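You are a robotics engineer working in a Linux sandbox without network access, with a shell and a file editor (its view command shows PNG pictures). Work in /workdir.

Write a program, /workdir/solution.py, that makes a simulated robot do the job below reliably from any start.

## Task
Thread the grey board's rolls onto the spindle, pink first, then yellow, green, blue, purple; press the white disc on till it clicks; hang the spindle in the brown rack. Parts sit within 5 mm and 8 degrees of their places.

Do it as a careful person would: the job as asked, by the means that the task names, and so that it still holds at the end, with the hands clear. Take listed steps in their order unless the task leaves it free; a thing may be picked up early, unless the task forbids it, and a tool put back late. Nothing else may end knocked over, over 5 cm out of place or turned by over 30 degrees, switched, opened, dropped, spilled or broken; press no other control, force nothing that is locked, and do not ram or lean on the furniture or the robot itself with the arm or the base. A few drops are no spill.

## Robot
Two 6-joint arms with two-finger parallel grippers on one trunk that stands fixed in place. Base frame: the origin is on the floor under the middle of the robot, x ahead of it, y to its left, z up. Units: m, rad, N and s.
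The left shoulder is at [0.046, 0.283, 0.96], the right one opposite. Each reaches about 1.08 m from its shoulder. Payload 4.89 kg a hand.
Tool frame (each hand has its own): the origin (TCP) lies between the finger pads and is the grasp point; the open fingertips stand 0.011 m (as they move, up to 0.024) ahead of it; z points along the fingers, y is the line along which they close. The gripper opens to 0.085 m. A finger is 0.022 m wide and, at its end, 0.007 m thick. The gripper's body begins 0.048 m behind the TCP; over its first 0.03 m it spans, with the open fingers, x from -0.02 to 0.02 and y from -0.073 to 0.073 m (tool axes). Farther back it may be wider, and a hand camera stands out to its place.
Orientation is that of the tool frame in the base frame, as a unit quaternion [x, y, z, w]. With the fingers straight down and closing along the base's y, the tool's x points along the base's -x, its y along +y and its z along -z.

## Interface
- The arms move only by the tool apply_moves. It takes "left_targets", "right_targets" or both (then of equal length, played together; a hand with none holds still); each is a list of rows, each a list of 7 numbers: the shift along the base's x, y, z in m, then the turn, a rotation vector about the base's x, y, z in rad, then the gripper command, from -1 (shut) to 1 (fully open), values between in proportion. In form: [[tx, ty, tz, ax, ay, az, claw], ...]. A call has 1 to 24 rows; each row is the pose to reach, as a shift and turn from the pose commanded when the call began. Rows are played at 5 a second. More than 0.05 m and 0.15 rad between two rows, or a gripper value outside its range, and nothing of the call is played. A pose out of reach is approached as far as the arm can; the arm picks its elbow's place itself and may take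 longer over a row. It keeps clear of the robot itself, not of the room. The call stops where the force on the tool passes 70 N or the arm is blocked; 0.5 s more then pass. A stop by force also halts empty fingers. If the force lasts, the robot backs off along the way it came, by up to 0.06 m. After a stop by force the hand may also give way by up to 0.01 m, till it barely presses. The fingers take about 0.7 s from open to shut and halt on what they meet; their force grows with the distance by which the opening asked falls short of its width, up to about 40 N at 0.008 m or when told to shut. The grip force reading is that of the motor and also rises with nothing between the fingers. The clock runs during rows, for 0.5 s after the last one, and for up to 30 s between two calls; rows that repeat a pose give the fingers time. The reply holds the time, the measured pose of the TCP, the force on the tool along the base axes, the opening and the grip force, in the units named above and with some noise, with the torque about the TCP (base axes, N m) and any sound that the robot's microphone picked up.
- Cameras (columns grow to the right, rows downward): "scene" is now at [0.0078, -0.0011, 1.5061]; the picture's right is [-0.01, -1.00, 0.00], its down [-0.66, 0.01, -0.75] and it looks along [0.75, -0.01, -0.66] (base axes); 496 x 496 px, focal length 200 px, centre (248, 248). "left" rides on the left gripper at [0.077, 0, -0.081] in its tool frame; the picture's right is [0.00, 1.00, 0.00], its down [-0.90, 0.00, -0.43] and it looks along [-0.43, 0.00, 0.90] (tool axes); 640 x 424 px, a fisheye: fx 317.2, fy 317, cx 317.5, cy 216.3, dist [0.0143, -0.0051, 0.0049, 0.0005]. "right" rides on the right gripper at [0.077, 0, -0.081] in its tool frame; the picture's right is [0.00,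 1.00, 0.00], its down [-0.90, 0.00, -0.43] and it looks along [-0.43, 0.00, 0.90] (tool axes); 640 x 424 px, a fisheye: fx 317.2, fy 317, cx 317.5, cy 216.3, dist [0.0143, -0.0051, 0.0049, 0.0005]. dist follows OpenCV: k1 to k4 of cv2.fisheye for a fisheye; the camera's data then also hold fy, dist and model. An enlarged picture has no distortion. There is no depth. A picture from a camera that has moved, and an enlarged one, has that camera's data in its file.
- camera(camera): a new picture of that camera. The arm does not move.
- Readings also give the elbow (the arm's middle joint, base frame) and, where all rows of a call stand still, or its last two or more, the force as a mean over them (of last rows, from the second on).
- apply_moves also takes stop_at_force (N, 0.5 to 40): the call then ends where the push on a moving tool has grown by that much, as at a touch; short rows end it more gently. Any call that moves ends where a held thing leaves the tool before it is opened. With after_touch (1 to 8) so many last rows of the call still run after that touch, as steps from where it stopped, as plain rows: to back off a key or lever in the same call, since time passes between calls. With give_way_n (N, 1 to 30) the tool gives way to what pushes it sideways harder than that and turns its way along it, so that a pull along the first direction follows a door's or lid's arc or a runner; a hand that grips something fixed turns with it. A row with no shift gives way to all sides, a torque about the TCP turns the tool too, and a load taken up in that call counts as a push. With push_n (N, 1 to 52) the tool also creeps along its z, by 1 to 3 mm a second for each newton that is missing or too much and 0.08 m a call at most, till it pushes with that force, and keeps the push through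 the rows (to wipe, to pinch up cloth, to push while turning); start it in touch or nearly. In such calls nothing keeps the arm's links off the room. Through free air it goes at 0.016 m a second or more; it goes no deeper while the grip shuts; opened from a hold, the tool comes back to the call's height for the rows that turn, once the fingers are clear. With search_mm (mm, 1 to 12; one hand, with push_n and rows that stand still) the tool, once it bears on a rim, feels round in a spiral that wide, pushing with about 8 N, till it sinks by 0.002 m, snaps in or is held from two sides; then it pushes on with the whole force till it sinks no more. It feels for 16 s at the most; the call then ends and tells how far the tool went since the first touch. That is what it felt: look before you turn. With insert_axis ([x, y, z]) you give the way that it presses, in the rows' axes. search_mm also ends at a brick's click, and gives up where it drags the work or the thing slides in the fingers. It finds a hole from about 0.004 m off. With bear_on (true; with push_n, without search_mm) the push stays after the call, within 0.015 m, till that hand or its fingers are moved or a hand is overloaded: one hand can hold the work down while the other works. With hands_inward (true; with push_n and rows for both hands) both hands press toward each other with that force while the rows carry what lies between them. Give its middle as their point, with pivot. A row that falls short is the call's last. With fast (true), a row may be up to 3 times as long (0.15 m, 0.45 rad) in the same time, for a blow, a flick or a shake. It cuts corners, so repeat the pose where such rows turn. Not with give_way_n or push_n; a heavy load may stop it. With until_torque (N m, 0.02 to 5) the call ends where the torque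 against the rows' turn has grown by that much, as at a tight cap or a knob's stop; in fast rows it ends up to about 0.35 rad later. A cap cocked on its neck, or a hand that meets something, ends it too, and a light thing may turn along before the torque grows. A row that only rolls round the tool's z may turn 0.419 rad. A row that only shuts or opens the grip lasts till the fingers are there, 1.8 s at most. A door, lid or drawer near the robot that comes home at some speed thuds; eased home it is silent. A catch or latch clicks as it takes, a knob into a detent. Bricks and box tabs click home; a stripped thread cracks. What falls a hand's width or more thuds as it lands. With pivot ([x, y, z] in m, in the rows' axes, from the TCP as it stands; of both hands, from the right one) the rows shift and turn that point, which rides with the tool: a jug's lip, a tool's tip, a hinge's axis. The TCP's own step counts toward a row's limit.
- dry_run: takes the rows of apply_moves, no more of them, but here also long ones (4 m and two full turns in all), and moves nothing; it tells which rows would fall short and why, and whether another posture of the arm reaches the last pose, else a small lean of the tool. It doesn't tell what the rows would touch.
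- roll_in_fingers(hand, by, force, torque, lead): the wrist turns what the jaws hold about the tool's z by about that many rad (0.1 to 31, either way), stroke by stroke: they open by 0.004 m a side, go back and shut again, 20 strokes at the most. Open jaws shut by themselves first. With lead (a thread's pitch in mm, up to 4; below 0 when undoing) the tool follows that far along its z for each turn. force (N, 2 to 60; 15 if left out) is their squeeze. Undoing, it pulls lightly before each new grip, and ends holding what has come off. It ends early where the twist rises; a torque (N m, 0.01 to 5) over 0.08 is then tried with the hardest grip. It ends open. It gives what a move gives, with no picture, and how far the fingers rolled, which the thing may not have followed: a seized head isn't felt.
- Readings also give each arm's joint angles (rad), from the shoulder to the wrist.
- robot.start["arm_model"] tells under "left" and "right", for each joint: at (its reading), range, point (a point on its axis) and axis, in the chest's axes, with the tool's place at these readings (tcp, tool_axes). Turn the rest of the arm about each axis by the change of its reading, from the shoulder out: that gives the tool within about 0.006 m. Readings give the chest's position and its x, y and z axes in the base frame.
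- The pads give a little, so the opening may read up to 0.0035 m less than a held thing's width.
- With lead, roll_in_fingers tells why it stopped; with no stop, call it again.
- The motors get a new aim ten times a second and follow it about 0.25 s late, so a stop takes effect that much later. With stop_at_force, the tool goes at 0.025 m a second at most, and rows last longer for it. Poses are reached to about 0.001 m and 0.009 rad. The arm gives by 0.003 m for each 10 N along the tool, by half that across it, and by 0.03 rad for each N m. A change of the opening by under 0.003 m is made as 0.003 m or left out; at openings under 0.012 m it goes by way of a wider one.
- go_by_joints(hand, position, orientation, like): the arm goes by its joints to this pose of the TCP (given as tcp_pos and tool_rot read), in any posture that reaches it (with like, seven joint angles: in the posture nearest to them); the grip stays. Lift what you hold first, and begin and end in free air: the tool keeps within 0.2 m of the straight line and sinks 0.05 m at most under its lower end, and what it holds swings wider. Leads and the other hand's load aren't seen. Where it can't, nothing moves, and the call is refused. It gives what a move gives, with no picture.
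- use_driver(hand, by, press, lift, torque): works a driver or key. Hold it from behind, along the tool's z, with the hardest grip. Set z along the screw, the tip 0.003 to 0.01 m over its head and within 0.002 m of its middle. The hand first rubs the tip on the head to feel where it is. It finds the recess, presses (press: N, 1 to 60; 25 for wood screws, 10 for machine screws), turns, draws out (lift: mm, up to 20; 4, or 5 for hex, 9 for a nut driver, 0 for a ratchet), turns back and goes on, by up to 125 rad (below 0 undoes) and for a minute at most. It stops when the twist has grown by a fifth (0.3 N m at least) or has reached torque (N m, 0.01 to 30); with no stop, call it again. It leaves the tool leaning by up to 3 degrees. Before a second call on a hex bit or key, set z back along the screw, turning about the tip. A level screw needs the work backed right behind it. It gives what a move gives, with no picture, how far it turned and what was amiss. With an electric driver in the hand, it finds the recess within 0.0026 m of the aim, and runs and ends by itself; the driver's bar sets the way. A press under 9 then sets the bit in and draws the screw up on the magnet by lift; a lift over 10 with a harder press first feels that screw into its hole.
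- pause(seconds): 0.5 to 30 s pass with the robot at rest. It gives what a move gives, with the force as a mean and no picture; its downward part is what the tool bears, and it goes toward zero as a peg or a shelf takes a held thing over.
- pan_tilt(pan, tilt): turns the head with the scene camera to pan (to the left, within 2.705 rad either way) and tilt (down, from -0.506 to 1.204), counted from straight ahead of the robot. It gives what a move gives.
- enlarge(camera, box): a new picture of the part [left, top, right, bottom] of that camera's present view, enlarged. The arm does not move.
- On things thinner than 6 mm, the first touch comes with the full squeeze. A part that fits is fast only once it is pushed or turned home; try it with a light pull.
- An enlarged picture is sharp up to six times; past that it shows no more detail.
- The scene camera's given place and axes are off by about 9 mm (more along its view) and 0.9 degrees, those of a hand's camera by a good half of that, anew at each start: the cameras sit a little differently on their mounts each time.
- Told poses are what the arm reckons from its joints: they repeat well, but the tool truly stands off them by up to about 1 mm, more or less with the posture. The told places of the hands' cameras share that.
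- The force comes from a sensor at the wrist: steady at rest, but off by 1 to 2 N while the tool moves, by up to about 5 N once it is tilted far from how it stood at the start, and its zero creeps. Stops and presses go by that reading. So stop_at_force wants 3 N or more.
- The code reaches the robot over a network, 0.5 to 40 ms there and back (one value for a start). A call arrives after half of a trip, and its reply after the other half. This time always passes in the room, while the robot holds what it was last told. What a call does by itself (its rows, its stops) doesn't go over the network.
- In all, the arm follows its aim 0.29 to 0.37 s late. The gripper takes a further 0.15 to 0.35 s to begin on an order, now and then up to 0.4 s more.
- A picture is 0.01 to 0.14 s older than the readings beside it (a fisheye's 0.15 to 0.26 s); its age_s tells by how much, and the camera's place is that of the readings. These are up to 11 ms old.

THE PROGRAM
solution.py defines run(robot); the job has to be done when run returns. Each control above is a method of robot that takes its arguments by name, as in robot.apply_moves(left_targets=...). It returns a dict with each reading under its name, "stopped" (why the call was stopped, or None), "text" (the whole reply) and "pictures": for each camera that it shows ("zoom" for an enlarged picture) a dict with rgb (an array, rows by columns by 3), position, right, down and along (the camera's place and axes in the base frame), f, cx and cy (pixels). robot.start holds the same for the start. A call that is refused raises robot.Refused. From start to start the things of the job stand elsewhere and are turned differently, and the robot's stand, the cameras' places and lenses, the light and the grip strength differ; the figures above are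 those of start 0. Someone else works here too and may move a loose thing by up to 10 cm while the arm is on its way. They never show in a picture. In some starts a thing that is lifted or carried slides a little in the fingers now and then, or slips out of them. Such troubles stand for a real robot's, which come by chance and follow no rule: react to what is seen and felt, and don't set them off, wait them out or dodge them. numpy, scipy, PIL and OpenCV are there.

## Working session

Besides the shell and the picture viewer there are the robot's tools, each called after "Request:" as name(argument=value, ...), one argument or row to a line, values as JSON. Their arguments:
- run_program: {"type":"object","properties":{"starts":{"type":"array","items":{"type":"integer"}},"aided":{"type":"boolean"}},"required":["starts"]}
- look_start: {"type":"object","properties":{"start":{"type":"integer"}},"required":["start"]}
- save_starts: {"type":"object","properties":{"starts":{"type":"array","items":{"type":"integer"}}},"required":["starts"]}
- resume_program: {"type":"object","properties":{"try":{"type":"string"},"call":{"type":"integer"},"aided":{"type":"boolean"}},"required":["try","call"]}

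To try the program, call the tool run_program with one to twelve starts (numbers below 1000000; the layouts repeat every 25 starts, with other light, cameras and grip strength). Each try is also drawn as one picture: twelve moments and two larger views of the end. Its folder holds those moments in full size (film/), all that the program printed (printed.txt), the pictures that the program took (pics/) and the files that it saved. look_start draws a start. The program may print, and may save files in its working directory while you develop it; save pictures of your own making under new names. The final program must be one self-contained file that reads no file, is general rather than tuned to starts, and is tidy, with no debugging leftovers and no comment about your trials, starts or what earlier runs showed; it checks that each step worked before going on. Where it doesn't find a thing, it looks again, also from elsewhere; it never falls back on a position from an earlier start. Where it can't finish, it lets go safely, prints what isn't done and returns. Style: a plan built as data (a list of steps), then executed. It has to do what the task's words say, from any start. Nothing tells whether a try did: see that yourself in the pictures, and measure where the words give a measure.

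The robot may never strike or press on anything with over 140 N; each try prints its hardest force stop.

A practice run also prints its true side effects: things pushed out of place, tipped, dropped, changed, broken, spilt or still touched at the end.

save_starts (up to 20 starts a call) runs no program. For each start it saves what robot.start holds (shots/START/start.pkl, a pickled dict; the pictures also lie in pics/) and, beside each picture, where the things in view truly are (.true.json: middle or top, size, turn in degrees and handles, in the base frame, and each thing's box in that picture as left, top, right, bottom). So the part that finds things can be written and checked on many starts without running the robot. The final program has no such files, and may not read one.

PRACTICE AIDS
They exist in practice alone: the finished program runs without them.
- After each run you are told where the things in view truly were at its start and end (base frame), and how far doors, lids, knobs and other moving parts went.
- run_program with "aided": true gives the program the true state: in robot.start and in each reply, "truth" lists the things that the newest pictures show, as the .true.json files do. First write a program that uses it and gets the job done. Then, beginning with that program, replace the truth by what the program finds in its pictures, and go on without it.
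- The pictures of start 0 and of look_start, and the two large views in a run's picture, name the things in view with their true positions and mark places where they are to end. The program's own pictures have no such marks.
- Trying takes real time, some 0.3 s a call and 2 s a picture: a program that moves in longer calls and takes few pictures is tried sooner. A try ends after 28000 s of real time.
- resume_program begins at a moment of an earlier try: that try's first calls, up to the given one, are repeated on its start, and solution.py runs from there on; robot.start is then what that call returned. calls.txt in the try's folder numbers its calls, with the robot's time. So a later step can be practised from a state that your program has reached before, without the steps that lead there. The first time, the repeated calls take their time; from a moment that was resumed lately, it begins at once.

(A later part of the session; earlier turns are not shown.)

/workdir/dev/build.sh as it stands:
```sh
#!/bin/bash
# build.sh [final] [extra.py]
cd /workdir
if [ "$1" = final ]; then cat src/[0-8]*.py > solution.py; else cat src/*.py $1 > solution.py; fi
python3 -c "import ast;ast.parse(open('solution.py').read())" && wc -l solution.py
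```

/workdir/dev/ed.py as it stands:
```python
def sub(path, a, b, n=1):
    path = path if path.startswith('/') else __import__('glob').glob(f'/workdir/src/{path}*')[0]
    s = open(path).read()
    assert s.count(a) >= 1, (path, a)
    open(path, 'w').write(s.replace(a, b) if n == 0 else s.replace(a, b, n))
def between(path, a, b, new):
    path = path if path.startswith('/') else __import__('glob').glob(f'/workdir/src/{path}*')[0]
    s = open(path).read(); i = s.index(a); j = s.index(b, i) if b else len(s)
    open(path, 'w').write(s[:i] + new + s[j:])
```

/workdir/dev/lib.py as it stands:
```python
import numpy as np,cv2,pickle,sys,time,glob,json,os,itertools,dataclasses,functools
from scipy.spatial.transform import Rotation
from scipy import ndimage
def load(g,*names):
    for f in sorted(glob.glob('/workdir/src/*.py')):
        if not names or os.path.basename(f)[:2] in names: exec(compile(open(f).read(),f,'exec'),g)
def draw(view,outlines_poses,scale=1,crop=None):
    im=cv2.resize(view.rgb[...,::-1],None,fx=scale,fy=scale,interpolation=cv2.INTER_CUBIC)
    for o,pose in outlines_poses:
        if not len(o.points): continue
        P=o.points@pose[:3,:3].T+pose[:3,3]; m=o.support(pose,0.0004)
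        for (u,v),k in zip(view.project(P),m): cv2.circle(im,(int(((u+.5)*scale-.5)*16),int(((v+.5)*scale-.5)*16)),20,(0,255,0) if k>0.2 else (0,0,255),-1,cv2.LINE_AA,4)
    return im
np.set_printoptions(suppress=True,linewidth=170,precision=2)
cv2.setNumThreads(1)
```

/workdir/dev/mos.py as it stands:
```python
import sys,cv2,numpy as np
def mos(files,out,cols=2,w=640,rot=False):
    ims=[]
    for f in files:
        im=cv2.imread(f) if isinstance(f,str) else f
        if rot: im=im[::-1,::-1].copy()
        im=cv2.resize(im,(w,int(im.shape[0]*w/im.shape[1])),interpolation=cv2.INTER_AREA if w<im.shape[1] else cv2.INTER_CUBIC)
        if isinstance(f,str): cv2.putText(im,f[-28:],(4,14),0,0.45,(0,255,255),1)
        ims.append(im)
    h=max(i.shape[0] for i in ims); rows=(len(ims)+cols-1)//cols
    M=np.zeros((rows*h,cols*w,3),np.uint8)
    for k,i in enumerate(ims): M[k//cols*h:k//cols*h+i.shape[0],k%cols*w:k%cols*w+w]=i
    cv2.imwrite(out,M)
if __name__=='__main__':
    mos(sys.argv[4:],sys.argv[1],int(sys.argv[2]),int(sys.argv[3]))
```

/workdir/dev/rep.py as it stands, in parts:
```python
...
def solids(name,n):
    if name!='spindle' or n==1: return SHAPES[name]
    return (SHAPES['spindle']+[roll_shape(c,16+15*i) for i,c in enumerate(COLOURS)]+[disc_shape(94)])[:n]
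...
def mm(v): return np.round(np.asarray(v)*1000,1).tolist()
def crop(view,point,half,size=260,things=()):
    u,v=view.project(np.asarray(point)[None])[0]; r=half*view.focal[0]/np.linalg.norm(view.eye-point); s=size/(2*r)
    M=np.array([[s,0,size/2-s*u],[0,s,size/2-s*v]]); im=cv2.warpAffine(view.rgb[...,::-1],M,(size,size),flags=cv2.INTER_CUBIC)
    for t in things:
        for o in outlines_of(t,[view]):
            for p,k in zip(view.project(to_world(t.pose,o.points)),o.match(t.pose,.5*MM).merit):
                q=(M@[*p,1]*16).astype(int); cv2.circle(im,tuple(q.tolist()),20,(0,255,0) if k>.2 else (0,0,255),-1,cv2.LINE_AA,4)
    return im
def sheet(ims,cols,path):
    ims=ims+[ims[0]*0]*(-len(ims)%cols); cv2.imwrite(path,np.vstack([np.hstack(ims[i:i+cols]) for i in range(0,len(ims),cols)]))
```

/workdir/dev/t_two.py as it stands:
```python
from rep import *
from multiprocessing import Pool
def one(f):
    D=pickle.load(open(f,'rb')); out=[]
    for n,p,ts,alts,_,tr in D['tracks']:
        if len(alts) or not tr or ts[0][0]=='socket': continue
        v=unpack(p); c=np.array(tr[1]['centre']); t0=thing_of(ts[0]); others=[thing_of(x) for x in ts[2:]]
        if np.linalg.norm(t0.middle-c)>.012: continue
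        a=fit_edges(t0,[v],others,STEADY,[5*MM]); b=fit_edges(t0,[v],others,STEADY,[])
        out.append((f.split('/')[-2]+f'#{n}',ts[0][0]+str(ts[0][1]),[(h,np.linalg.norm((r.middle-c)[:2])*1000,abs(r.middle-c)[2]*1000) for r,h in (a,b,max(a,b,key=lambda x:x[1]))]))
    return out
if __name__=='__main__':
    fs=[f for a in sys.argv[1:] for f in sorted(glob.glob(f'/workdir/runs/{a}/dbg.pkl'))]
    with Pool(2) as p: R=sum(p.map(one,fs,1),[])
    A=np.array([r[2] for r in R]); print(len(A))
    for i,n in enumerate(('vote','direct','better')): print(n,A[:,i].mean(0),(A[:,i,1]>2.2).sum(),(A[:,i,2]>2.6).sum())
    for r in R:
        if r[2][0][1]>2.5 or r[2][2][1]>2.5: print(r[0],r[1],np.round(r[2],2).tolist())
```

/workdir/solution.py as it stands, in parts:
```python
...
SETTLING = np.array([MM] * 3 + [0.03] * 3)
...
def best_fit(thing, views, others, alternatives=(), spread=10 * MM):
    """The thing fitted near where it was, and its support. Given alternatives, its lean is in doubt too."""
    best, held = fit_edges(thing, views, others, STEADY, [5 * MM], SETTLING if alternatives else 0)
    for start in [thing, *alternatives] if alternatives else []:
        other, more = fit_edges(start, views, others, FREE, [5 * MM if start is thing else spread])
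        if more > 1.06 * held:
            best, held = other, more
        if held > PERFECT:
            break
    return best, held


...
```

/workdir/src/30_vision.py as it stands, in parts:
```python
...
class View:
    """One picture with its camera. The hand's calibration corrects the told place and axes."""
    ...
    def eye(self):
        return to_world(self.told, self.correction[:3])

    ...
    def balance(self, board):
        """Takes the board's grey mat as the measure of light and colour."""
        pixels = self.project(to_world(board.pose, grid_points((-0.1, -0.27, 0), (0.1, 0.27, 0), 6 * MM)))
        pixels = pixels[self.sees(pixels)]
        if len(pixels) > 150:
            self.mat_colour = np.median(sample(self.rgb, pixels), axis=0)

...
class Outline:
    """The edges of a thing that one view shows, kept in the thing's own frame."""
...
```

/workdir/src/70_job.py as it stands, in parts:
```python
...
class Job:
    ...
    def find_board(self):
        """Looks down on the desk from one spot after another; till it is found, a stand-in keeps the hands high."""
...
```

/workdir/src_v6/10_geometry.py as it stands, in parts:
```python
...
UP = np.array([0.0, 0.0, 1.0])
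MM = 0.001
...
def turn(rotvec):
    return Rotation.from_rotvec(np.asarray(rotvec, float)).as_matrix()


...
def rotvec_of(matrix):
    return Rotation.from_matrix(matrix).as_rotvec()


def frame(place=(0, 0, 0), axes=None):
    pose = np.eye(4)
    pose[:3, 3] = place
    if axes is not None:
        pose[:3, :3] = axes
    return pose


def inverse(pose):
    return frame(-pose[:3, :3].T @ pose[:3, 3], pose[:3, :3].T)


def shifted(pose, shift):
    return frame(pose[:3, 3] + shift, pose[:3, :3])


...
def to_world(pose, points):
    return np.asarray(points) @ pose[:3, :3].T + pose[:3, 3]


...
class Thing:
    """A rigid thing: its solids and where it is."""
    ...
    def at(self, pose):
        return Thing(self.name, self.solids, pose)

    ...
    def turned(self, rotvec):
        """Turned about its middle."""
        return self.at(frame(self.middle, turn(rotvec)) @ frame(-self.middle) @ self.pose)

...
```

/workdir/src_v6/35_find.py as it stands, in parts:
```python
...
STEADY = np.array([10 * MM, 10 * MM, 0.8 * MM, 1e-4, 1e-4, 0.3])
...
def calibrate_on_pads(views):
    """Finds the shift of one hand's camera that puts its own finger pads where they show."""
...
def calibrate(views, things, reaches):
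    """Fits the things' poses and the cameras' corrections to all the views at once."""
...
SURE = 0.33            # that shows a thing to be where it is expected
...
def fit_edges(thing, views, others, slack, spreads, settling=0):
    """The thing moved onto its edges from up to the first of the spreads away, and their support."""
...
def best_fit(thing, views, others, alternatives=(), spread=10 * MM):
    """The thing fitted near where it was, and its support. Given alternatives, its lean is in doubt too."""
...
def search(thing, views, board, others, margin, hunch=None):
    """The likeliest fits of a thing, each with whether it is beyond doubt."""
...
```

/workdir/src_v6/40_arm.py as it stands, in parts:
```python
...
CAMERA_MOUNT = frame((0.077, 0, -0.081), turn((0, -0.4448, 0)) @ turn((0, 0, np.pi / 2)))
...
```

Request:
run_program(
  starts=[1201,1228,1254,1281,1308,1336],
)

```text
start 1201: the program ran to its end; ended at 521 s after 215 calls; force stops 0; side effects: none; picture: runs/036_start1201/film.png
truly, at the start (base frame, m): walnut tape rack middle [0.765, -0.256, 0.791], turned -25.0 degrees; wooden spindle middle [0.889, 0.236, 0.816], turned 71.0 degrees; pink washi roll middle [0.831, 0.017, 0.766], turned 8.0 degrees; yellow washi roll middle [0.906, -0.25, 0.766], turned 4.0 degrees; green washi roll middle [0.796, 0.253, 0.766], turned 137.0 degrees; blue washi roll middle [0.684, -0.028, 0.766], turned 126.0 degrees; purple washi roll middle [0.8, 0.166, 0.766], turned 158.0 degrees; end disc middle [0.885, 0.129, 0.763], turned 125.0 degrees; grey craft board middle [0.796, -0.01, 0.761], turned -89.0 degrees
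truly, at the end (base frame, m): walnut tape rack middle [0.765, -0.256, 0.791], turned -25.0 degrees; wooden spindle middle [0.765, -0.256, 0.805], turned -115.0 degrees; pink washi roll middle [0.734, -0.242, 0.804], turned -115.0 degrees; yellow washi roll middle [0.748, -0.248, 0.804], turned -115.0 degrees; green washi roll middle [0.764, -0.256, 0.804], turned 65.0 degrees; blue washi roll middle [0.778, -0.262, 0.804], turned 65.0 degrees; purple washi roll middle [0.792, -0.268, 0.804], turned -112.0 degrees; end disc middle [0.802, -0.274, 0.805], turned 65.0 degrees
truly, parts that move: bead page marker turns from -100 (shut) to 100 (open) degrees: 0.4 at the start, 0.4 to 0.4 on the way, 0.4 at the end; bead page marker turns from -100 (shut) to 100 (open) degrees: 0.4 at the start, 0.4 to 0.4 on the way, 0.4 at the end; bead page marker turns from -100 (shut) to 100 (open) degrees: 0.4 at the start, 0.4 to 0.4 on the way, 0.4 at the end; squared page turns from 0 (shut) to 180 (open) degrees: 180 at the start, 180 to 180 on the way, 180 at the end
done

start 1228: the program ran to its end; ended at 759 s after 301 calls; force stops 0; side effects: none; picture: runs/036_start1228/film.png
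truly, at the start (base frame, m): walnut tape rack middle [0.909, -0.186, 0.791], turned 56.0 degrees; wooden spindle middle [0.773, -0.116, 0.787], turned 154.0 degrees; pink washi roll middle [0.698, -0.092, 0.766], turned 80.0 degrees; yellow washi roll middle [0.781, -0.121, 0.766], turned -150.0 degrees; green washi roll middle [0.793, -0.207, 0.766], turned -163.0 degrees; blue washi roll middle [0.894, -0.037, 0.766], turned 74.0 degrees; purple washi roll middle [0.739, 0.144, 0.766], turned 41.0 degrees; end disc middle [0.684, 0.044, 0.762], turned -111.0 degrees; grey craft board middle [0.804, -0.094, 0.761], turned -91.0 degrees; double-sided tape roll middle [0.988, -0.438, 0.754], turned 177.0 degrees; wide script tape roll middle [1.025, -0.351, 0.77], turned -121.0 degrees
truly, at the end (base frame, m): walnut tape rack middle [0.909, -0.186, 0.791], turned 56.0 degrees; wooden spindle middle [0.909, -0.185, 0.805], turned 146.0 degrees; pink washi roll middle [0.928, -0.157, 0.804], turned 146.0 degrees; yellow washi roll middle [0.92, -0.17, 0.804], turned 146.0 degrees; green washi roll middle [0.91, -0.185, 0.804], turned 146.0 degrees; blue washi roll middle [0.901, -0.197, 0.804], turned 146.0 degrees; purple washi roll middle [0.893, -0.21, 0.804], turned 146.0 degrees; end disc middle [0.886, -0.219, 0.805], turned 146.0 degrees
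truly, parts that move: bead page marker turns from -100 (shut) to 100 (open) degrees: 0.4 at the start, 0.4 to 0.4 on the way, 0.4 at the end; bead page marker turns from -100 (shut) to 100 (open) degrees: 0.4 at the start, 0.4 to 0.4 on the way, 0.4 at the end; bead page marker turns from -100 (shut) to 100 (open) degrees: 0.4 at the start, 0.4 to 0.4 on the way, 0.4 at the end; squared page turns from 0 (shut) to 180 (open) degrees: 180 at the start, 180 to 180 on the way, 180 at the end; journal front cover turns from 0 (shut) to 180 (open) degrees: 180 at the start, 180 to 180 on the way, 180 at the end
thread the green roll: the fingers did not close on the green
set the white disc on: the spindle is not where it was
done

start 1254: the program ran to its end; ended at 550 s after 221 calls; force stops 0; side effects: none; picture: runs/036_start1254/film.png
truly, at the start (base frame, m): walnut tape rack middle [0.81, -0.097, 0.791], turned 170.0 degrees; wooden spindle middle [0.918, 0.071, 0.816], turned -89.0 degrees; pink washi roll middle [0.706, -0.059, 0.766], turned 170.0 degrees; yellow washi roll middle [0.846, -0.238, 0.766], turned 139.0 degrees; green washi roll middle [0.806, 0.105, 0.766], turned -6.0 degrees; blue washi roll middle [0.745, -0.208, 0.766], turned 178.0 degrees; purple washi roll middle [0.687, 0.096, 0.766], turned 6.0 degrees; end disc middle [0.923, -0.151, 0.761], turned -41.0 degrees; grey craft board middle [0.799, -0.048, 0.761], turned -91.0 degrees
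truly, at the end (base frame, m): walnut tape rack middle [0.81, -0.097, 0.791], turned 170.0 degrees; wooden spindle middle [0.81, -0.098, 0.805], turned -100.0 degrees; pink washi roll middle [0.776, -0.092, 0.804], turned -100.0 degrees; yellow washi roll middle [0.791, -0.095, 0.804], turned 80.0 degrees; green washi roll middle [0.809, -0.098, 0.804], turned 80.0 degrees; blue washi roll middle [0.824, -0.1, 0.804], turned 81.0 degrees; purple washi roll middle [0.838, -0.103, 0.804], turned -100.0 degrees; end disc middle [0.85, -0.105, 0.805], turned 81.0 degrees
truly, parts that move: bead page marker turns from -100 (shut) to 100 (open) degrees: 0.4 at the start, 0.4 to 0.4 on the way, 0.4 at the end; bead page marker turns from -100 (shut) to 100 (open) degrees: 0.4 at the start, 0.4 to 0.4 on the way, 0.4 at the end; squared page turns from 0 (shut) to 180 (open) degrees: 180 at the start, 180 to 180 on the way, 180 at the end
done

start 1281: the program ran to its end; ended at 538 s after 225 calls; force stops 0; side effects: none; picture: runs/036_start1281/film.png
truly, at the start (base frame, m): walnut tape rack middle [0.864, -0.175, 0.791], turned 65.0 degrees; wooden spindle middle [0.738, -0.103, 0.816], turned 50.0 degrees; pink washi roll middle [0.632, 0.061, 0.764], turned 13.0 degrees; yellow washi roll middle [0.723, -0.204, 0.766], turned 175.0 degrees; green washi roll middle [0.853, -0.047, 0.766], turned -18.0 degrees; blue washi roll middle [0.627, -0.403, 0.766], turned -20.0 degrees; purple washi roll middle [0.824, 0.143, 0.766], turned 167.0 degrees; end disc middle [0.641, -0.233, 0.763], turned 76.0 degrees; grey craft board middle [0.753, -0.133, 0.761], turned -91.0 degrees
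truly, at the end (base frame, m): walnut tape rack middle [0.864, -0.175, 0.791], turned 65.0 degrees; wooden spindle middle [0.864, -0.174, 0.805], turned 155.0 degrees; pink washi roll middle [0.85, -0.205, 0.804], turned 155.0 degrees; yellow washi roll middle [0.856, -0.192, 0.804], turned -25.0 degrees; green washi roll middle [0.863, -0.176, 0.804], turned -25.0 degrees; blue washi roll middle [0.87, -0.162, 0.804], turned 155.0 degrees; purple washi roll middle [0.876, -0.148, 0.804], turned 155.0 degrees; end disc middle [0.881, -0.137, 0.805], turned 155.0 degrees
truly, parts that move: bead page marker turns from -100 (shut) to 100 (open) degrees: 0.4 at the start, 0.4 to 0.4 on the way, 0.4 at the end; bead page marker turns from -100 (shut) to 100 (open) degrees: 0.4 at the start, 0.4 to 0.4 on the way, 0.4 at the end; bead page marker turns from -100 (shut) to 100 (open) degrees: 0.4 at the start, 0.4 to 0.4 on the way, 0.4 at the end; squared page turns from 0 (shut) to 180 (open) degrees: 180 at the start, 180 to 180 on the way, 180 at the end; journal front cover turns from 0 (shut) to 180 (open) degrees: 180 at the start, 180 to 180 on the way, 180 at the end; checked page turns from 0 (shut) to 180 (open) degrees: -0 at the start, -0 to -0 on the way, -0 at the end; tea-stained page turns from 0 (shut) to 180 (open) degrees: -0 at the start, -0 to -0 on the way, -0 at the end
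done

start 1308: the program ran to its end; ended at 648 s after 266 calls; force stops 0; side effects: none; picture: runs/036_start1308/film.png
truly, at the start (base frame, m): walnut tape rack middle [0.845, -0.115, 0.791], turned -90.0 degrees; wooden spindle middle [0.846, 0.203, 0.816], turned -97.0 degrees; pink washi roll middle [0.675, 0.044, 0.764], turned -65.0 degrees; yellow washi roll middle [0.896, -0.286, 0.766], turned 65.0 degrees; green washi roll middle [0.761, 0.085, 0.766], turned -118.0 degrees; blue washi roll middle [0.675, -0.172, 0.764], turned 156.0 degrees; purple washi roll middle [0.738, -0.07, 0.766], turned -95.0 degrees; end disc middle [0.927, -0.045, 0.76], turned 116.0 degrees; grey craft board middle [0.8, -0.04, 0.761], turned -90.0 degrees
truly, at the end (base frame, m): walnut tape rack middle [0.845, -0.115, 0.791], turned -90.0 degrees; wooden spindle middle [0.846, -0.115, 0.805], turned 0.0 degrees; pink washi roll middle [0.846, -0.149, 0.804], turned 180.0 degrees; yellow washi roll middle [0.846, -0.134, 0.804], turned 180.0 degrees; green washi roll middle [0.846, -0.116, 0.804], turned -180.0 degrees; blue washi roll middle [0.845, -0.101, 0.804], turned 0.0 degrees; purple washi roll middle [0.846, -0.086, 0.804], turned 0.0 degrees; end disc middle [0.846, -0.074, 0.805], turned 180.0 degrees
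truly, parts that move: bead page marker turns from -100 (shut) to 100 (open) degrees: 0.4 at the start, 0.4 to 0.4 on the way, 0.4 at the end; bead page marker turns from -100 (shut) to 100 (open) degrees: 0.4 at the start, 0.4 to 0.4 on the way, 0.4 at the end; bead page marker turns from -100 (shut) to 100 (open) degrees: 0.4 at the start, 0.4 to 0.4 on the way, 0.4 at the end; squared page turns from 0 (shut) to 180 (open) degrees: 180 at the start, 180 to 180 on the way, 180 at the end; journal front cover turns from 0 (shut) to 180 (open) degrees: 180 at the start, 180 to 180 on the way, 180 at the end
hang the spindle in the rack: the spindle slipped out of the fingers
done

start 1336: the program ran to its end; ended at 636 s after 255 calls; force stops 0; side effects: none; picture: runs/036_start1336/film.png
truly, at the start (base frame, m): walnut tape rack middle [0.859, 0.157, 0.791], turned -72.0 degrees; wooden spindle middle [0.757, -0.024, 0.816], turned -158.0 degrees; pink washi roll middle [0.793, 0.041, 0.766], turned -88.0 degrees; yellow washi roll middle [0.766, -0.242, 0.766], turned 144.0 degrees; green washi roll middle [0.625, 0.268, 0.765], turned -95.0 degrees; blue washi roll middle [0.702, -0.127, 0.766], turned -45.0 degrees; purple washi roll middle [0.62, -0.01, 0.764], turned 120.0 degrees; end disc middle [0.763, 0.148, 0.763], turned -30.0 degrees; black journal pen middle [0.897, 0.394, 0.755], turned -88.0 degrees; pen cap middle [0.899, 0.34, 0.756], turned -88.0 degrees; grey craft board middle [0.749, 0.028, 0.761], turned -90.0 degrees
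truly, at the end (base frame, m): walnut tape rack middle [0.859, 0.157, 0.791], turned -72.0 degrees; wooden spindle middle [0.859, 0.157, 0.805], turned 18.0 degrees; pink washi roll middle [0.869, 0.124, 0.804], turned -162.0 degrees; yellow washi roll middle [0.865, 0.139, 0.804], turned -162.0 degrees; green washi roll middle [0.86, 0.155, 0.804], turned -162.0 degrees; blue washi roll middle [0.855, 0.169, 0.804], turned -162.0 degrees; purple washi roll middle [0.85, 0.184, 0.804], turned 18.0 degrees; end disc middle [0.846, 0.196, 0.805], turned -162.0 degrees
truly, parts that move: bead page marker turns from -100 (shut) to 100 (open) degrees: 0.4 at the start, 0.4 to 0.4 on the way, 0.4 at the end; bead page marker turns from -100 (shut) to 100 (open) degrees: 0.4 at the start, 0.4 to 0.4 on the way, 0.4 at the end; bead page marker turns from -100 (shut) to 100 (open) degrees: 0.4 at the start, 0.4 to 0.4 on the way, 0.4 at the end; squared page turns from 0 (shut) to 180 (open) degrees: 180 at the start, 180 to 180 on the way, 180 at the end
thread the pink roll: the pink is not where it was
done
```

```bash
cd /workdir/runs; ls 036_start1228/pics | grep png | tr '\n' ' ' | sed 's/.png//g' | cut -c400-; echo; ls 036_start1308/pics | grep png | tail -22 | tr '\n' ' '| sed 's/.png//g'
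```

```text
om 176_zoom 177_zoom 182_zoom 190_zoom 201_zoom 202_zoom 208_zoom 216_zoom 224_zoom 225_zoom 231_zoom 237_zoom 246_zoom 247_zoom 259_right 261_right 263_right 265_right 267_right 270_right 273_left 275_left 277_left 279_left 281_left 283_left 289_zoom 297_zoom 298_zoom 304_zoom 308_zoom 324_zoom 334_zoom 335_zoom 340_zoom 

199_zoom 208_zoom 209_zoom 214_zoom 222_zoom 242_zoom 255_right 257_right 260_right 262_right 264_right 266_right 269_left 271_left 274_left 276_left 278_left 280_left 287_zoom 297_zoom 298_zoom 303_zoom 
```

```bash
cd /workdir/runs; python3 ../dev/mos.py /tmp/m.jpg 4 330 036_start1228/pics/{237,246,247,298,340}_zoom.png 036_start1308/pics/{242,287,303}_zoom.png
```

```text
(no output)
```

View /tmp/m.jpg

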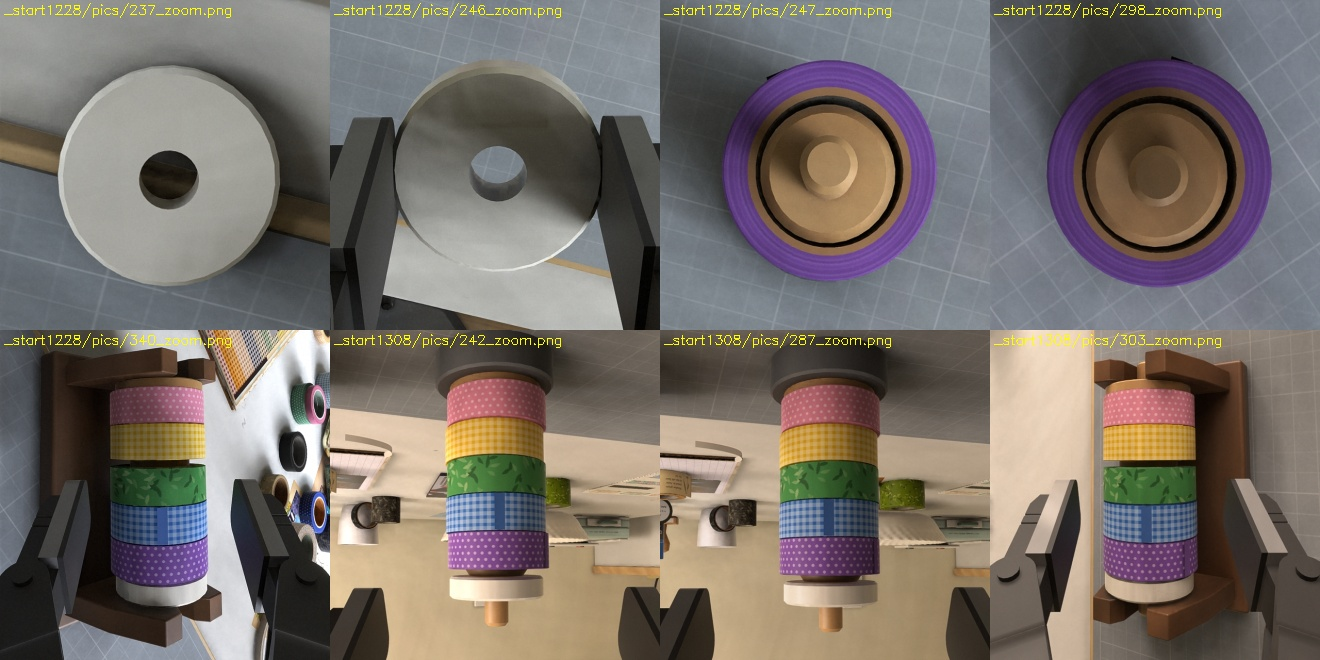

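```bash
cd /workdir; cat runs/036_start1228/pics/247_zoom.json | tr -d ' \n' | cut -c1-500; echo; cat > dev/t_x.py <<'E'
from rep import *
d='/workdir/runs/036_start1228/pics/'
def view(n,C,w):
    j=json.load(open(d+n+'.json')); j['rgb']=cv2.imread(d+n+'.png')[...,::-1].copy()
    axes=turn(rotvec_of(np.column_stack([j['right'],j['down'],j['along']])))
    return View(j,frame(j['position'],axes)@inverse(CAMERA_MOUNT),C,w,np.full(3,100.))
names=sorted(os.path.basename(f)[:-4] for f in glob.glob(d+'2[5-8]*t.png'))
C={'left':np.zeros(7),'right':np.zeros(7)}
V=[view(n,C[n[4:]],.085) for n in names]
for h in C: calibrate_on_pads([v for v in V if v.correction is C[h]][:4])
b=find_board(V); calibrate(V,[b],[8,8,6,6,4,4,3,3,2,2,1.5,1,1])
for v in V: v.balance(b)
sp=search(Thing('spindle',solids('spindle',6),np.eye(4)),V,b,[],.06)[0][0]
sp=sp.at(frame(sp.place)); print(mm(sp.place))
ims=[]
for n in ('247_zoom','298_zoom'):
  for h in C:
    v=view(n,C[h],.039); rng=np.random.default_rng(0); out=[]
    for k in range(7):
        s=sp.at(shifted(sp.pose,rng.normal(size=3)*MM*(k>0)))
        r,held=best_fit(s,[v],[]); r2,h2=fit_edges(s,[v],[],STEADY,[]); out.append((round(held,2),round(h2,2)))
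        if k==0: ims.append(crop(v,to_world(r.pose,UP*.1),.022,330,[r])); print(n,h,mm(r.place-sp.place))
    print(out)
sheet(ims,4,'/tmp/m.jpg')
E
cd dev; export OMP_NUM_THREADS=1 OPENBLAS_NUM_THREADS=1; python3 t_x.py 2>&1 | tail -12
```

```text
{"position":[0.8179,-0.0199,1.0194],"right":[0.2568,-0.9665,0.0042],"down":[-0.952,-0.2522,0.1734],"along":[-0.1665,-0.0485,-0.9849],"f":1579.4,"cx":317.0,"cy":730.8,"age_s":0.153}

[824.9, -18.5, 760.3]
247_zoom left [-0.5, -0.7, 0.4]
[(0.61, 0.61), (0.61, 0.61), (0.61, 0.61), (0.61, 0.61), (0.61, 0.61), (0.61, 0.61), (0.61, 0.61)]
247_zoom right [0.7, 5.1, -0.6]
[(0.19, 0.21), (0.2, 0.21), (0.27, 0.21), (0.21, 0.21), (0.2, 0.19), (0.2, 0.21), (0.22, 0.19)]
298_zoom left [-4.9, -4.0, 1.2]
[(0.24, 0.13), (0.23, 0.12), (0.23, 0.11), (0.23, 0.13), (0.23, 0.12), (0.23, 0.12), (0.23, 0.12)]
298_zoom right [-0.6, -2.0, 0.2]
[(0.6, 0.6), (0.6, 0.6), (0.6, 0.32), (0.6, 0.6), (0.6, 0.6), (0.6, 0.6), (0.6, 0.32)]
```

```bash
cd /workdir/dev; ls ../runs/036_start1228/pics | grep 't.png' | tr '\n' ' ' | sed 's/.png//g; s/_right/r/g; s/_left/l/g'; cat > t_x.py <<'E'
from rep import *
d='/workdir/runs/036_start1228/pics/'
def view(n,C,w):
    j=json.load(open(d+n+'.json')); j['rgb']=cv2.imread(d+n+'.png')[...,::-1].copy()
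    axes=turn(rotvec_of(np.column_stack([j['right'],j['down'],j['along']])))
    return View(j,frame(j['position'],axes)@inverse(CAMERA_MOUNT),C,w,np.full(3,100.))
names=sorted(os.path.basename(f)[:-4] for f in glob.glob(d+'*t.png'))[4:]
groups=[[names[0]]]
for a,b in zip(names,names[1:]):
    if int(b[:3])-int(a[:3])>12: groups.append([])
    groups[-1].append(b)
C={'left':np.zeros(7),'right':np.zeros(7)}
sp=Thing('spindle',solids('spindle',6),frame((.8249,-.0185,.7603)))
for g in groups:
    V=[view(n,C[n[4:]],.085) for n in g[:12]]
    for h in C: calibrate_on_pads([v for v in V if v.correction is C[h]][:4])
    print('pads',mm(C['left']),mm(C['right']))
    b=find_board(V); calibrate(V,[b],[8,8,6,6,4,4,3,3,2,2,1.5,1,1])
    r,h=best_fit(sp,[view('247_zoom',C['left'],.039)],[])
    print(g[0],len(g),mm(C['left']),mm(C['right']),mm(b.place),round(h,2),mm(r.place-sp.place))
E
export OMP_NUM_THREADS=1 OPENBLAS_NUM_THREADS=1; python3 t_x.py 2>&1 | tail -12
```

```text
000l 000r 004r 008l 012r 015r 017r 020r 022r 025r 029l 031l 034l 036l 039l 041l 136r 138r 140r 142r 144r 147r 150l 152l 155l 157l 159l 161l 259r 261r 263r 265r 267r 270r 273l 275l 277l 279l 281l 283l pads [-1.0, 5.5, 0.9, 0.0, 0.0, 0.0, 0.0] [-2.5, -5.0, -8.1, 0.0, 0.0, 0.0, 0.0]
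012_right 12 [-0.5, 5.6, 0.6, 3.3, -2.1, 6.2, 0.3] [-2.3, -5.0, -8.5, 1.5, -0.0, 7.3, 1.2] [804.4, -93.1, 758.4] 0.61 [-0.5, -0.6, 0.4]
pads [-0.5, 5.6, 0.6, 3.3, -2.1, 6.2, 0.3] [-2.3, -5.0, -8.5, 1.5, -0.0, 7.3, 1.2]
136_right 12 [-0.5, 5.6, 0.6, 3.3, -2.1, 6.2, 0.3] [-2.2, -4.8, -8.3, 2.4, -1.0, 7.6, 0.5] [804.3, -93.2, 758.3] 0.61 [-0.5, -0.6, 0.4]
pads [-0.5, 5.6, 0.6, 3.3, -2.1, 6.2, 0.3] [-2.2, -4.8, -8.3, 2.4, -1.0, 7.6, 0.5]
259_right 12 [-0.6, 5.6, 0.7, 2.9, -1.5, 6.6, -0.9] [-2.2, -5.0, -8.5, 1.2, -1.0, 7.5, 0.5] [804.3, -93.1, 758.5] 0.61 [-0.5, -0.7, 0.4]
```

```bash
cd /workdir/dev; cat > t_x.py <<'E'
from rep import *
d='/workdir/runs/036_start1228/pics/'
def view(n,C,w):
    j=json.load(open(d+n+'.json')); j['rgb']=cv2.imread(d+n+'.png')[...,::-1].copy()
    axes=turn(rotvec_of(np.column_stack([j['right'],j['down'],j['along']])))
    return View(j,frame(j['position'],axes)@inverse(CAMERA_MOUNT),C,w,np.full(3,100.))
C=np.array([-0.5, 5.6, 0.6, 3.3, -2.1, 6.2, 0.3])/1000; CR=np.array([-2.2, -4.8, -8.3, 2.4, -1.0, 7.6, 0.5])/1000
sp=Thing('spindle',solids('spindle',6),frame((.8249,-.0185,.7603)))
v=view('247_zoom',C,.039)
print(len(Outline(sp,v).points))
for dz in (-5,-3,-2,0,2,3,5):
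    print(dz,[round(best_fit(sp.at(shifted(sp.pose,dz*MM*UP)).turned(np.radians(t)*np.array(a)),[v],[])[1],2) for t in (0,1,2,3) for a in ((1,0,0),(0,1,0))])
for n,k in (('177_zoom',3),('202_zoom',4),('225_zoom',5)):
  for c in (C,CR):
    s=Thing('spindle',solids('spindle',k),sp.pose); r,h=best_fit(s,[view(n,c,.043)],[]); print(n,round(h,2),mm(r.place-sp.place),end=' | ')
  print()
print(open('/workdir/runs/036_start1228/printed.txt').read())
E
export OMP_NUM_THREADS=1 OPENBLAS_NUM_THREADS=1; python3 t_x.py 2>&1 | tail -16
```

```text
151
-5 [0.6, 0.6, 0.56, 0.56, 0.53, 0.55, 0.55, 0.53]
-3 [0.61, 0.61, 0.57, 0.59, 0.54, 0.55, 0.56, 0.55]
-2 [0.61, 0.61, 0.57, 0.6, 0.54, 0.55, 0.56, 0.55]
0 [0.61, 0.61, 0.58, 0.6, 0.54, 0.55, 0.56, 0.55]
2 [0.5, 0.5, 0.57, 0.35, 0.51, 0.51, 0.53, 0.51]
3 [0.36, 0.36, 0.55, 0.55, 0.51, 0.49, 0.49, 0.47]
5 [0.5, 0.5, 0.52, 0.49, 0.42, 0.46, 0.49, 0.46]
177_zoom 0.13 [-5.0, 1.6, -0.7] | 177_zoom 0.56 [-1.2, -1.1, -0.5] | 
202_zoom 0.17 [-6.1, 5.2, -1.1] | 202_zoom 0.54 [-1.2, -1.3, -0.4] | 
225_zoom 0.5 [-0.5, 0.1, 0.5] | 225_zoom 0.3 [4.9, 3.3, 1.1] | 
thread the green roll: the fingers did not close on the green
set the white disc on: the spindle is not where it was
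done
```

```bash
cd /workdir/dev; python3 - <<'E'
s=open('t_x.py').read(); s=s[:s.index('print(len(Out')]
s+='''
rng=np.random.default_rng(0); R=[]
for n,c,k in (('247_zoom',C,6),('298_zoom',CR,6),('225_zoom',C,5),('202_zoom',CR,4)):
  v=view(n,c,.04); s0=Thing('spindle',solids('spindle',k),sp.pose); t=best_fit(s0,[v],[])[0]
  for i in range(60):
    s=t.at(shifted(t.pose,rng.normal(size=3)*MM*[.9,.9,1.5])).turned(rng.normal(size=3)*.008*(1-UP))
    a=fit_edges(s,[v],[],STEADY,[5*MM]); b=fit_edges(s,[v],[],STEADY,[]); e=fit_edges(s,[v],[],STEADY,[2*MM])
    top=lambda x: to_world(x.pose,UP*.11)
    R.append([(h,np.linalg.norm((top(r)-top(t))[:2])*1e3) for r,h in (a,b,e,max(a,b,key=lambda x:x[1]),max(a,e,key=lambda x:x[1]))])
R=np.array(R); print((R[...,0]<SURE).sum(0),(R[...,0]<.45).sum(0),(R[...,1]>.6).sum(0),R[...,1].max(0))
'''
open('t_x.py','w').write(s)
E
export OMP_NUM_THREADS=1 OPENBLAS_NUM_THREADS=1; python3 t_x.py 2>&1 | tail -6
```

```text
[ 7 10  1  0  0] [17 17  1  2  0] [19 17  1  3  0] [1.69 2.83 3.53 1.56 0.58]
```

```bash
cd /workdir/dev; cat > e.py <<'E'
from ed import *
sub('35','''    best, held = fit_edges(thing, views, others, STEADY, [5 * MM], SETTLING if alternatives else 0)
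''','''    settling = SETTLING if alternatives else 0
    best, held = max((fit_edges(thing, views, others, STEADY, [near], settling) for near in (2 * MM, 5 * MM)),
                     key=lambda fit: fit[1])
''')
E
python3 e.py; sed -i 's/b=fit_edges(t0,\[v\],others,STEADY,\[\])/b=fit_edges(t0,[v],others,STEADY,[2*MM])/' t_two.py; export OMP_NUM_THREADS=1 OPENBLAS_NUM_THREADS=1; python3 t_two.py '02[2-5]*' '03[1-5]*' | cut -c1-130; python3 t_load.py pink,green,disc,spindle new5 '023*' '03[3-4]*' | cut -c1-120; cd ..; dev/build.sh final; cp solution.py final_v2.py; rm -rf src_v7; cp -r src src_v7
```

```text
821
vote [0.61 0.85 0.66] 6 5
direct [0.61 0.83 0.69] 3 8
better [0.61 0.83 0.7 ] 3 8
022_start15#31 spindle7 [[0.42, 6.4, 0.29], [0.42, 6.39, 0.29], [0.42, 6.39, 0.29]]
025_start63#82 spindle7 [[0.45, 7.36, 0.4], [0.54, 0.48, 0.05], [0.54, 0.48, 0.05]]
033_start47#72 spindle7 [[0.46, 7.49, 1.05], [0.55, 1.15, 0.7], [0.55, 1.15, 0.7]]
035_start109#45 spindle7 [[0.46, 6.91, 1.81], [0.54, 0.42, 1.45], [0.54, 0.42, 1.45]]
035_start113#47 spindle7 [[0.46, 6.68, 0.2], [0.54, 1.0, 0.24], [0.54, 1.0, 0.24]]
new5 as run 79 bad 0 lost 0 good mean [0.59 0.73 0.78 0.34 1.32]
new5 jolted 158 bad 2 lost 0 good mean [0.59 0.76 0.83 0.46 1.32]
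1696 solution.py
```

Request:
run_program(
  starts=[2000,2027,2064,2091,2120,2138],
)

```text
start 2000: the program ran to its end; ended at 620 s after 244 calls; force stops 0; side effects: none; picture: runs/037_start2000/film.png
truly, at the start (base frame, m): walnut tape rack middle [0.881, -0.114, 0.791], turned 92.0 degrees; wooden spindle middle [1.062, -0.05, 0.766], turned 75.0 degrees; pink washi roll middle [0.816, 0.188, 0.766], turned -2.0 degrees; yellow washi roll middle [0.979, -0.296, 0.765], turned -82.0 degrees; green washi roll middle [0.792, 0.091, 0.766], turned -64.0 degrees; blue washi roll middle [0.748, -0.045, 0.766], turned 141.0 degrees; purple washi roll middle [0.774, -0.128, 0.766], turned -24.0 degrees; end disc middle [0.972, -0.173, 0.762], turned 9.0 degrees
truly, at the end (base frame, m): walnut tape rack middle [0.881, -0.114, 0.791], turned 92.0 degrees; wooden spindle middle [0.881, -0.115, 0.805], turned -178.0 degrees; pink washi roll middle [0.883, -0.149, 0.804], turned 2.0 degrees; yellow washi roll middle [0.882, -0.134, 0.804], turned 2.0 degrees; green washi roll middle [0.881, -0.116, 0.804], turned 2.0 degrees; blue washi roll middle [0.88, -0.101, 0.804], turned -178.0 degrees; purple washi roll middle [0.88, -0.086, 0.804], turned 2.0 degrees; end disc middle [0.879, -0.074, 0.805], turned 2.0 degrees
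truly, parts that move: bead page marker turns from -100 (shut) to 100 (open) degrees: 0.4 at the start, 0.4 to 0.4 on the way, 0.4 at the end; bead page marker turns from -100 (shut) to 100 (open) degrees: 0.4 at the start, 0.4 to 0.4 on the way, 0.4 at the end; bead page marker turns from -100 (shut) to 100 (open) degrees: 0.4 at the start, 0.4 to 0.4 on the way, 0.4 at the end; squared page turns from 0 (shut) to 180 (open) degrees: 180 at the start, 180 to 180 on the way, 180 at the end; journal front cover turns from 0 (shut) to 180 (open) degrees: 180 at the start, 180 to 180 on the way, 180 at the end; page marker knot turns from -85 (shut) to 85 (open) degrees: -0 at the start, -0 to -0 on the way, -0 at the end
done

start 2027: the program ran to its end; ended at 592 s after 237 calls; force stops 0; side effects: none; picture: runs/037_start2027/film.png
truly, at the start (base frame, m): walnut tape rack middle [0.729, -0.1, 0.791], turned -13.0 degrees; wooden spindle middle [0.946, -0.049, 0.766], turned 89.0 degrees; pink washi roll middle [0.858, 0.156, 0.766], turned -39.0 degrees; yellow washi roll middle [0.816, -0.26, 0.766], turned 88.0 degrees; green washi roll middle [0.653, 0.161, 0.766], turned -114.0 degrees; blue washi roll middle [0.674, -0.201, 0.766], turned 45.0 degrees; purple washi roll middle [0.697, -0.002, 0.766], turned -55.0 degrees; end disc middle [0.681, -0.289, 0.761], turned 60.0 degrees
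truly, at the end (base frame, m): walnut tape rack middle [0.729, -0.1, 0.791], turned -13.0 degrees; wooden spindle middle [0.729, -0.101, 0.805], turned 77.0 degrees; pink washi roll middle [0.696, -0.093, 0.804], turned 77.0 degrees; yellow washi roll middle [0.711, -0.096, 0.804], turned 77.0 degrees; green washi roll middle [0.728, -0.101, 0.804], turned 78.0 degrees; blue washi roll middle [0.743, -0.104, 0.804], turned -102.0 degrees; purple washi roll middle [0.758, -0.107, 0.804], turned 77.0 degrees; end disc middle [0.769, -0.11, 0.805], turned 77.0 degrees
truly, parts that move: bead page marker turns from -100 (shut) to 100 (open) degrees: 0.4 at the start, 0.4 to 0.4 on the way, 0.4 at the end; bead page marker turns from -100 (shut) to 100 (open) degrees: 0.4 at the start, 0.4 to 0.4 on the way, 0.4 at the end; bead page marker turns from -100 (shut) to 100 (open) degrees: 0.4 at the start, 0.4 to 0.4 on the way, 0.4 at the end; squared page turns from 0 (shut) to 180 (open) degrees: 180 at the start, 180 to 180 on the way, 180 at the end; checked page turns from 0 (shut) to 180 (open) degrees: -0 at the start, -0 to -0 on the way, -0 at the end; tea-stained page turns from 0 (shut) to 180 (open) degrees: -0 at the start, -0 to -0 on the way, -0 at the end; page marker knot turns from -85 (shut) to 85 (open) degrees: -0.2 at the start, -0.2 to -0.2 on the way, -0.2 at the end; blue page turns from 0 (shut) to 180 (open) degrees: -0 at the start, -0 to -0 on the way, -0 at the end
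done

start 2064: the program ran to its end; ended at 570 s after 245 calls; force stops 0; side effects: none; picture: runs/037_start2064/film.png
truly, at the start (base frame, m): walnut tape rack middle [0.907, -0.282, 0.791], turned 62.0 degrees; wooden spindle middle [1.052, -0.167, 0.766], turned 89.0 degrees; pink washi roll middle [0.732, 0.066, 0.766], turned 73.0 degrees; yellow washi roll middle [0.95, -0.407, 0.766], turned 126.0 degrees; green washi roll middle [0.778, -0.15, 0.766], turned -27.0 degrees; blue washi roll middle [0.765, -0.473, 0.766], turned -120.0 degrees; purple washi roll middle [0.848, -0.03, 0.766], turned -9.0 degrees; end disc middle [0.732, -0.275, 0.763], turned -69.0 degrees
truly, at the end (base frame, m): walnut tape rack middle [0.907, -0.282, 0.791], turned 62.0 degrees; wooden spindle middle [0.907, -0.283, 0.805], turned 152.0 degrees; pink washi roll middle [0.891, -0.313, 0.804], turned 152.0 degrees; yellow washi roll middle [0.898, -0.299, 0.804], turned 151.0 degrees; green washi roll middle [0.906, -0.284, 0.804], turned -29.0 degrees; blue washi roll middle [0.913, -0.271, 0.804], turned 151.0 degrees; purple washi roll middle [0.921, -0.257, 0.804], turned -28.0 degrees; end disc middle [0.926, -0.247, 0.805], turned 152.0 degrees
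truly, parts that move: bead page marker turns from -100 (shut) to 100 (open) degrees: 0.4 at the start, 0.4 to 0.4 on the way, 0.4 at the end; bead page marker turns from -100 (shut) to 100 (open) degrees: 0.4 at the start, 0.4 to 0.4 on the way, 0.4 at the end; bead page marker turns from -100 (shut) to 100 (open) degrees: 0.4 at the start, 0.4 to 0.4 on the way, 0.4 at the end; squared page turns from 0 (shut) to 180 (open) degrees: 180 at the start, 180 to 180 on the way, 180 at the end; journal front cover turns from 0 (shut) to 180 (open) degrees: 180 at the start, 180 to 180 on the way, 180 at the end
done

start 2091: the program ran to its end; ended at 733 s after 276 calls; force stops 0; side effects: none; picture: runs/037_start2091/film.png
truly, at the start (base frame, m): walnut tape rack middle [0.785, -0.17, 0.791], turned 90.0 degrees; wooden spindle middle [0.945, -0.1, 0.766], turned 90.0 degrees; pink washi roll middle [0.637, -0.181, 0.766], turned 148.0 degrees; yellow washi roll middle [0.82, -0.328, 0.766], turned -141.0 degrees; green washi roll middle [0.843, 0.108, 0.766], turned 17.0 degrees; blue washi roll middle [0.724, -0.372, 0.766], turned -179.0 degrees; purple washi roll middle [0.693, -0.103, 0.766], turned 139.0 degrees; end disc middle [0.714, 0.027, 0.763], turned -164.0 degrees; grey craft board middle [0.748, -0.127, 0.761], turned -90.0 degrees
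truly, at the end (base frame, m): walnut tape rack middle [0.785, -0.17, 0.791], turned 90.0 degrees; wooden spindle middle [0.785, -0.171, 0.805], turned 0.0 degrees; pink washi roll middle [0.785, -0.205, 0.804], turned 179.0 degrees; yellow washi roll middle [0.785, -0.189, 0.804], turned -1.0 degrees; green washi roll middle [0.785, -0.172, 0.804], turned 0.0 degrees; blue washi roll middle [0.785, -0.157, 0.804], turned 180.0 degrees; purple washi roll middle [0.785, -0.142, 0.804], turned 180.0 degrees; end disc middle [0.785, -0.13, 0.805], turned 180.0 degrees
truly, parts that move: bead page marker turns from -100 (shut) to 100 (open) degrees: 0.4 at the start, 0.4 to 0.4 on the way, 0.4 at the end; bead page marker turns from -100 (shut) to 100 (open) degrees: 0.4 at the start, 0.4 to 0.4 on the way, 0.4 at the end; bead page marker turns from -100 (shut) to 100 (open) degrees: 0.4 at the start, 0.4 to 0.4 on the way, 0.4 at the end; squared page turns from 0 (shut) to 180 (open) degrees: 180 at the start, 180 to 180 on the way, 180 at the end; journal front cover turns from 0 (shut) to 180 (open) degrees: 180 at the start, 180 to 180 on the way, 180 at the end; page marker knot turns from -85 (shut) to 85 (open) degrees: -0 at the start, -0 to -0 on the way, -0 at the end
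done

start 2120: the program ran to its end; ended at 914 s after 342 calls; force stops 0; side effects: none; picture: runs/037_start2120/film.png
truly, at the start (base frame, m): walnut tape rack middle [0.859, -0.161, 0.791], turned 122.0 degrees; wooden spindle middle [0.955, -0.06, 0.766], turned -112.0 degrees; pink washi roll middle [0.622, -0.093, 0.764], turned -81.0 degrees; yellow washi roll middle [0.749, -0.255, 0.766], turned -90.0 degrees; green washi roll middle [0.622, 0.072, 0.764], turned 102.0 degrees; blue washi roll middle [0.657, -0.296, 0.766], turned 55.0 degrees; purple washi roll middle [0.783, 0.178, 0.766], turned 105.0 degrees; end disc middle [0.724, -0.162, 0.763], turned -136.0 degrees; grey craft board middle [0.748, -0.103, 0.761], turned -90.0 degrees; pen cap middle [0.899, 0.24, 0.756], turned -88.0 degrees; black journal pen middle [0.897, 0.294, 0.755], turned -88.0 degrees
truly, at the end (base frame, m): walnut tape rack middle [0.859, -0.161, 0.791], turned 122.0 degrees; wooden spindle middle [0.858, -0.161, 0.805], turned -148.0 degrees; pink washi roll middle [0.876, -0.19, 0.804], turned -148.0 degrees; yellow washi roll middle [0.868, -0.177, 0.804], turned 32.0 degrees; green washi roll middle [0.86, -0.163, 0.804], turned 32.0 degrees; blue washi roll middle [0.851, -0.15, 0.804], turned -147.0 degrees; purple washi roll middle [0.843, -0.137, 0.804], turned 32.0 degrees; end disc middle [0.837, -0.126, 0.805], turned -148.0 degrees
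truly, parts that move: bead page marker turns from -100 (shut) to 100 (open) degrees: 0.4 at the start, 0.4 to 0.4 on the way, 0.4 at the end; bead page marker turns from -100 (shut) to 100 (open) degrees: 0.4 at the start, 0.4 to 0.4 on the way, 0.4 at the end; squared page turns from 0 (shut) to 180 (open) degrees: 180 at the start, 180 to 180 on the way, 180 at the end; page marker knot turns from -85 (shut) to 85 (open) degrees: -0 at the start, -0 to -0 on the way, -0 at the end; journal front cover turns from 0 (shut) to 180 (open) degrees: 180 at the start, 180 to 180 on the way, 180 at the end; checked page turns from 0 (shut) to 180 (open) degrees: -0 at the start, -0 to -0 on the way, -0 at the end; bead page marker turns from -100 (shut) to 100 (open) degrees: 0.4 at the start, 0.4 to 0.4 on the way, 0.4 at the end
set the white disc on: the fingers did not close on the disc
hang the spindle in the rack: the spindle slipped out of the fingers
done

start 2138: the program ran to its end; ended at 868 s after 286 calls; force stops 0; side effects: none; picture: runs/037_start2138/film.png
truly, at the start (base frame, m): walnut tape rack middle [0.875, -0.129, 0.791], turned 161.0 degrees; wooden spindle middle [0.628, -0.224, 0.807], turned -155.0 degrees; pink washi roll middle [0.637, -0.003, 0.766], turned -169.0 degrees; yellow washi roll middle [0.712, -0.039, 0.766], turned 178.0 degrees; green washi roll middle [0.737, 0.233, 0.766], turned 57.0 degrees; blue washi roll middle [0.626, -0.097, 0.764], turned 3.0 degrees; purple washi roll middle [0.685, 0.139, 0.766], turned 147.0 degrees; end disc middle [0.868, 0.05, 0.763], turned -11.0 degrees; pen cap middle [0.899, 0.29, 0.756], turned -88.0 degrees; black journal pen middle [0.897, 0.344, 0.755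], turned -88.0 degrees; grey craft board middle [0.752, -0.025, 0.761], turned -90.0 degrees; meadow sticker photo middle [0.966, 0.373, 0.751], turned -90.0 degrees
truly, at the end (base frame, m): walnut tape rack middle [0.875, -0.129, 0.791], turned 161.0 degrees; wooden spindle middle [0.628, -0.224, 0.807], turned -155.0 degrees; pink washi roll middle [0.637, -0.003, 0.766], turned -169.0 degrees; yellow washi roll middle [0.712, -0.039, 0.766], turned 178.0 degrees; green washi roll middle [0.737, 0.233, 0.766], turned 57.0 degrees; blue washi roll middle [0.626, -0.097, 0.764], turned 3.0 degrees; purple washi roll middle [0.685, 0.139, 0.766], turned 147.0 degrees; end disc middle [0.868, 0.05, 0.763], turned -11.0 degrees
truly, parts that move: bead page marker turns from -100 (shut) to 100 (open) degrees: 0.4 at the start, 0.4 to 0.4 on the way, 0.4 at the end; bead page marker turns from -100 (shut) to 100 (open) degrees: 0.4 at the start, 0.4 to 0.4 on the way, 0.4 at the end; bead page marker turns from -100 (shut) to 100 (open) degrees: 0.4 at the start, 0.4 to 0.4 on the way, 0.4 at the end; checked page turns from 0 (shut) to 180 (open) degrees: -0 at the start, -0 to -0 on the way, -0 at the end; tea-stained page turns from 0 (shut) to 180 (open) degrees: -0 at the start, -0 to -0 on the way, -0 at the end; blue page turns from 0 (shut) to 180 (open) degrees: -0 at the start, -0 to -0 on the way, -0 at the end; squared page turns from 0 (shut) to 180 (open) degrees: 180 at the start, 180 to 180 on the way, 180 at the end; journal front cover turns from 0 (shut) to 180 (open) degrees: 180 at the start, 180 to 180 on the way, 180 at the end
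stand the spindle in the board's socket: the spindle is not where it was
stand the spindle in the board's socket: the spindle is not where it was
stand the spindle in the board's socket: the spindle is not where it was
stand the spindle in the board's socket: the spindle is not where it was
stand the spindle in the board's socket: the spindle is not where it was
stand the spindle in the board's socket: neither hand can take the spindle as it lies
not done: stand the spindle in the board's socket; thread the pink roll; thread the yellow roll; thread the green roll; thread the blue roll; thread the purple roll; set the white disc on; press the disc till it clicks; hang the spindle in the rack
```

```bash
cd /workdir/runs; ls 037_start2138/pics | grep png | tr '\n' ' ' | sed 's/.png//g; s/_right/r/g; s/_left/l/g; s/_zoom/z/g'; echo; python3 ../dev/mos.py /tmp/m.jpg 5 260 $(ls 037_start2138/pics/*_zoom.png | head -15)
```

```text
000l 000r 000_scene 004r 008l 012r 015r 017r 020r 022r 025r 029l 031l 034l 036l 039l 041l 048z 053z 062z 067z 072z 074z 078r 080r 083r 086r 091l 093l 096l 099l 108z 112z 120z 125z 132z 136z 142z 148r 151r 153r 155r 157r 160r 163l 165l 167l 170l 172l 174l 181z 188r 190r 192r 194r 197r 199r 202l 204l 206l 209l 211l 213l 220z 226r 228r 231r 233r 235r 237r 240l 242l 244l 247l 249l 251l 258z 265r 267r 269r 271r 273r 275r 278l 280l 283l 285l 287l 289l 296z 302r 304r 307r 309r 311r 313r 316l 318l 320l 322l 324l 326l 
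```

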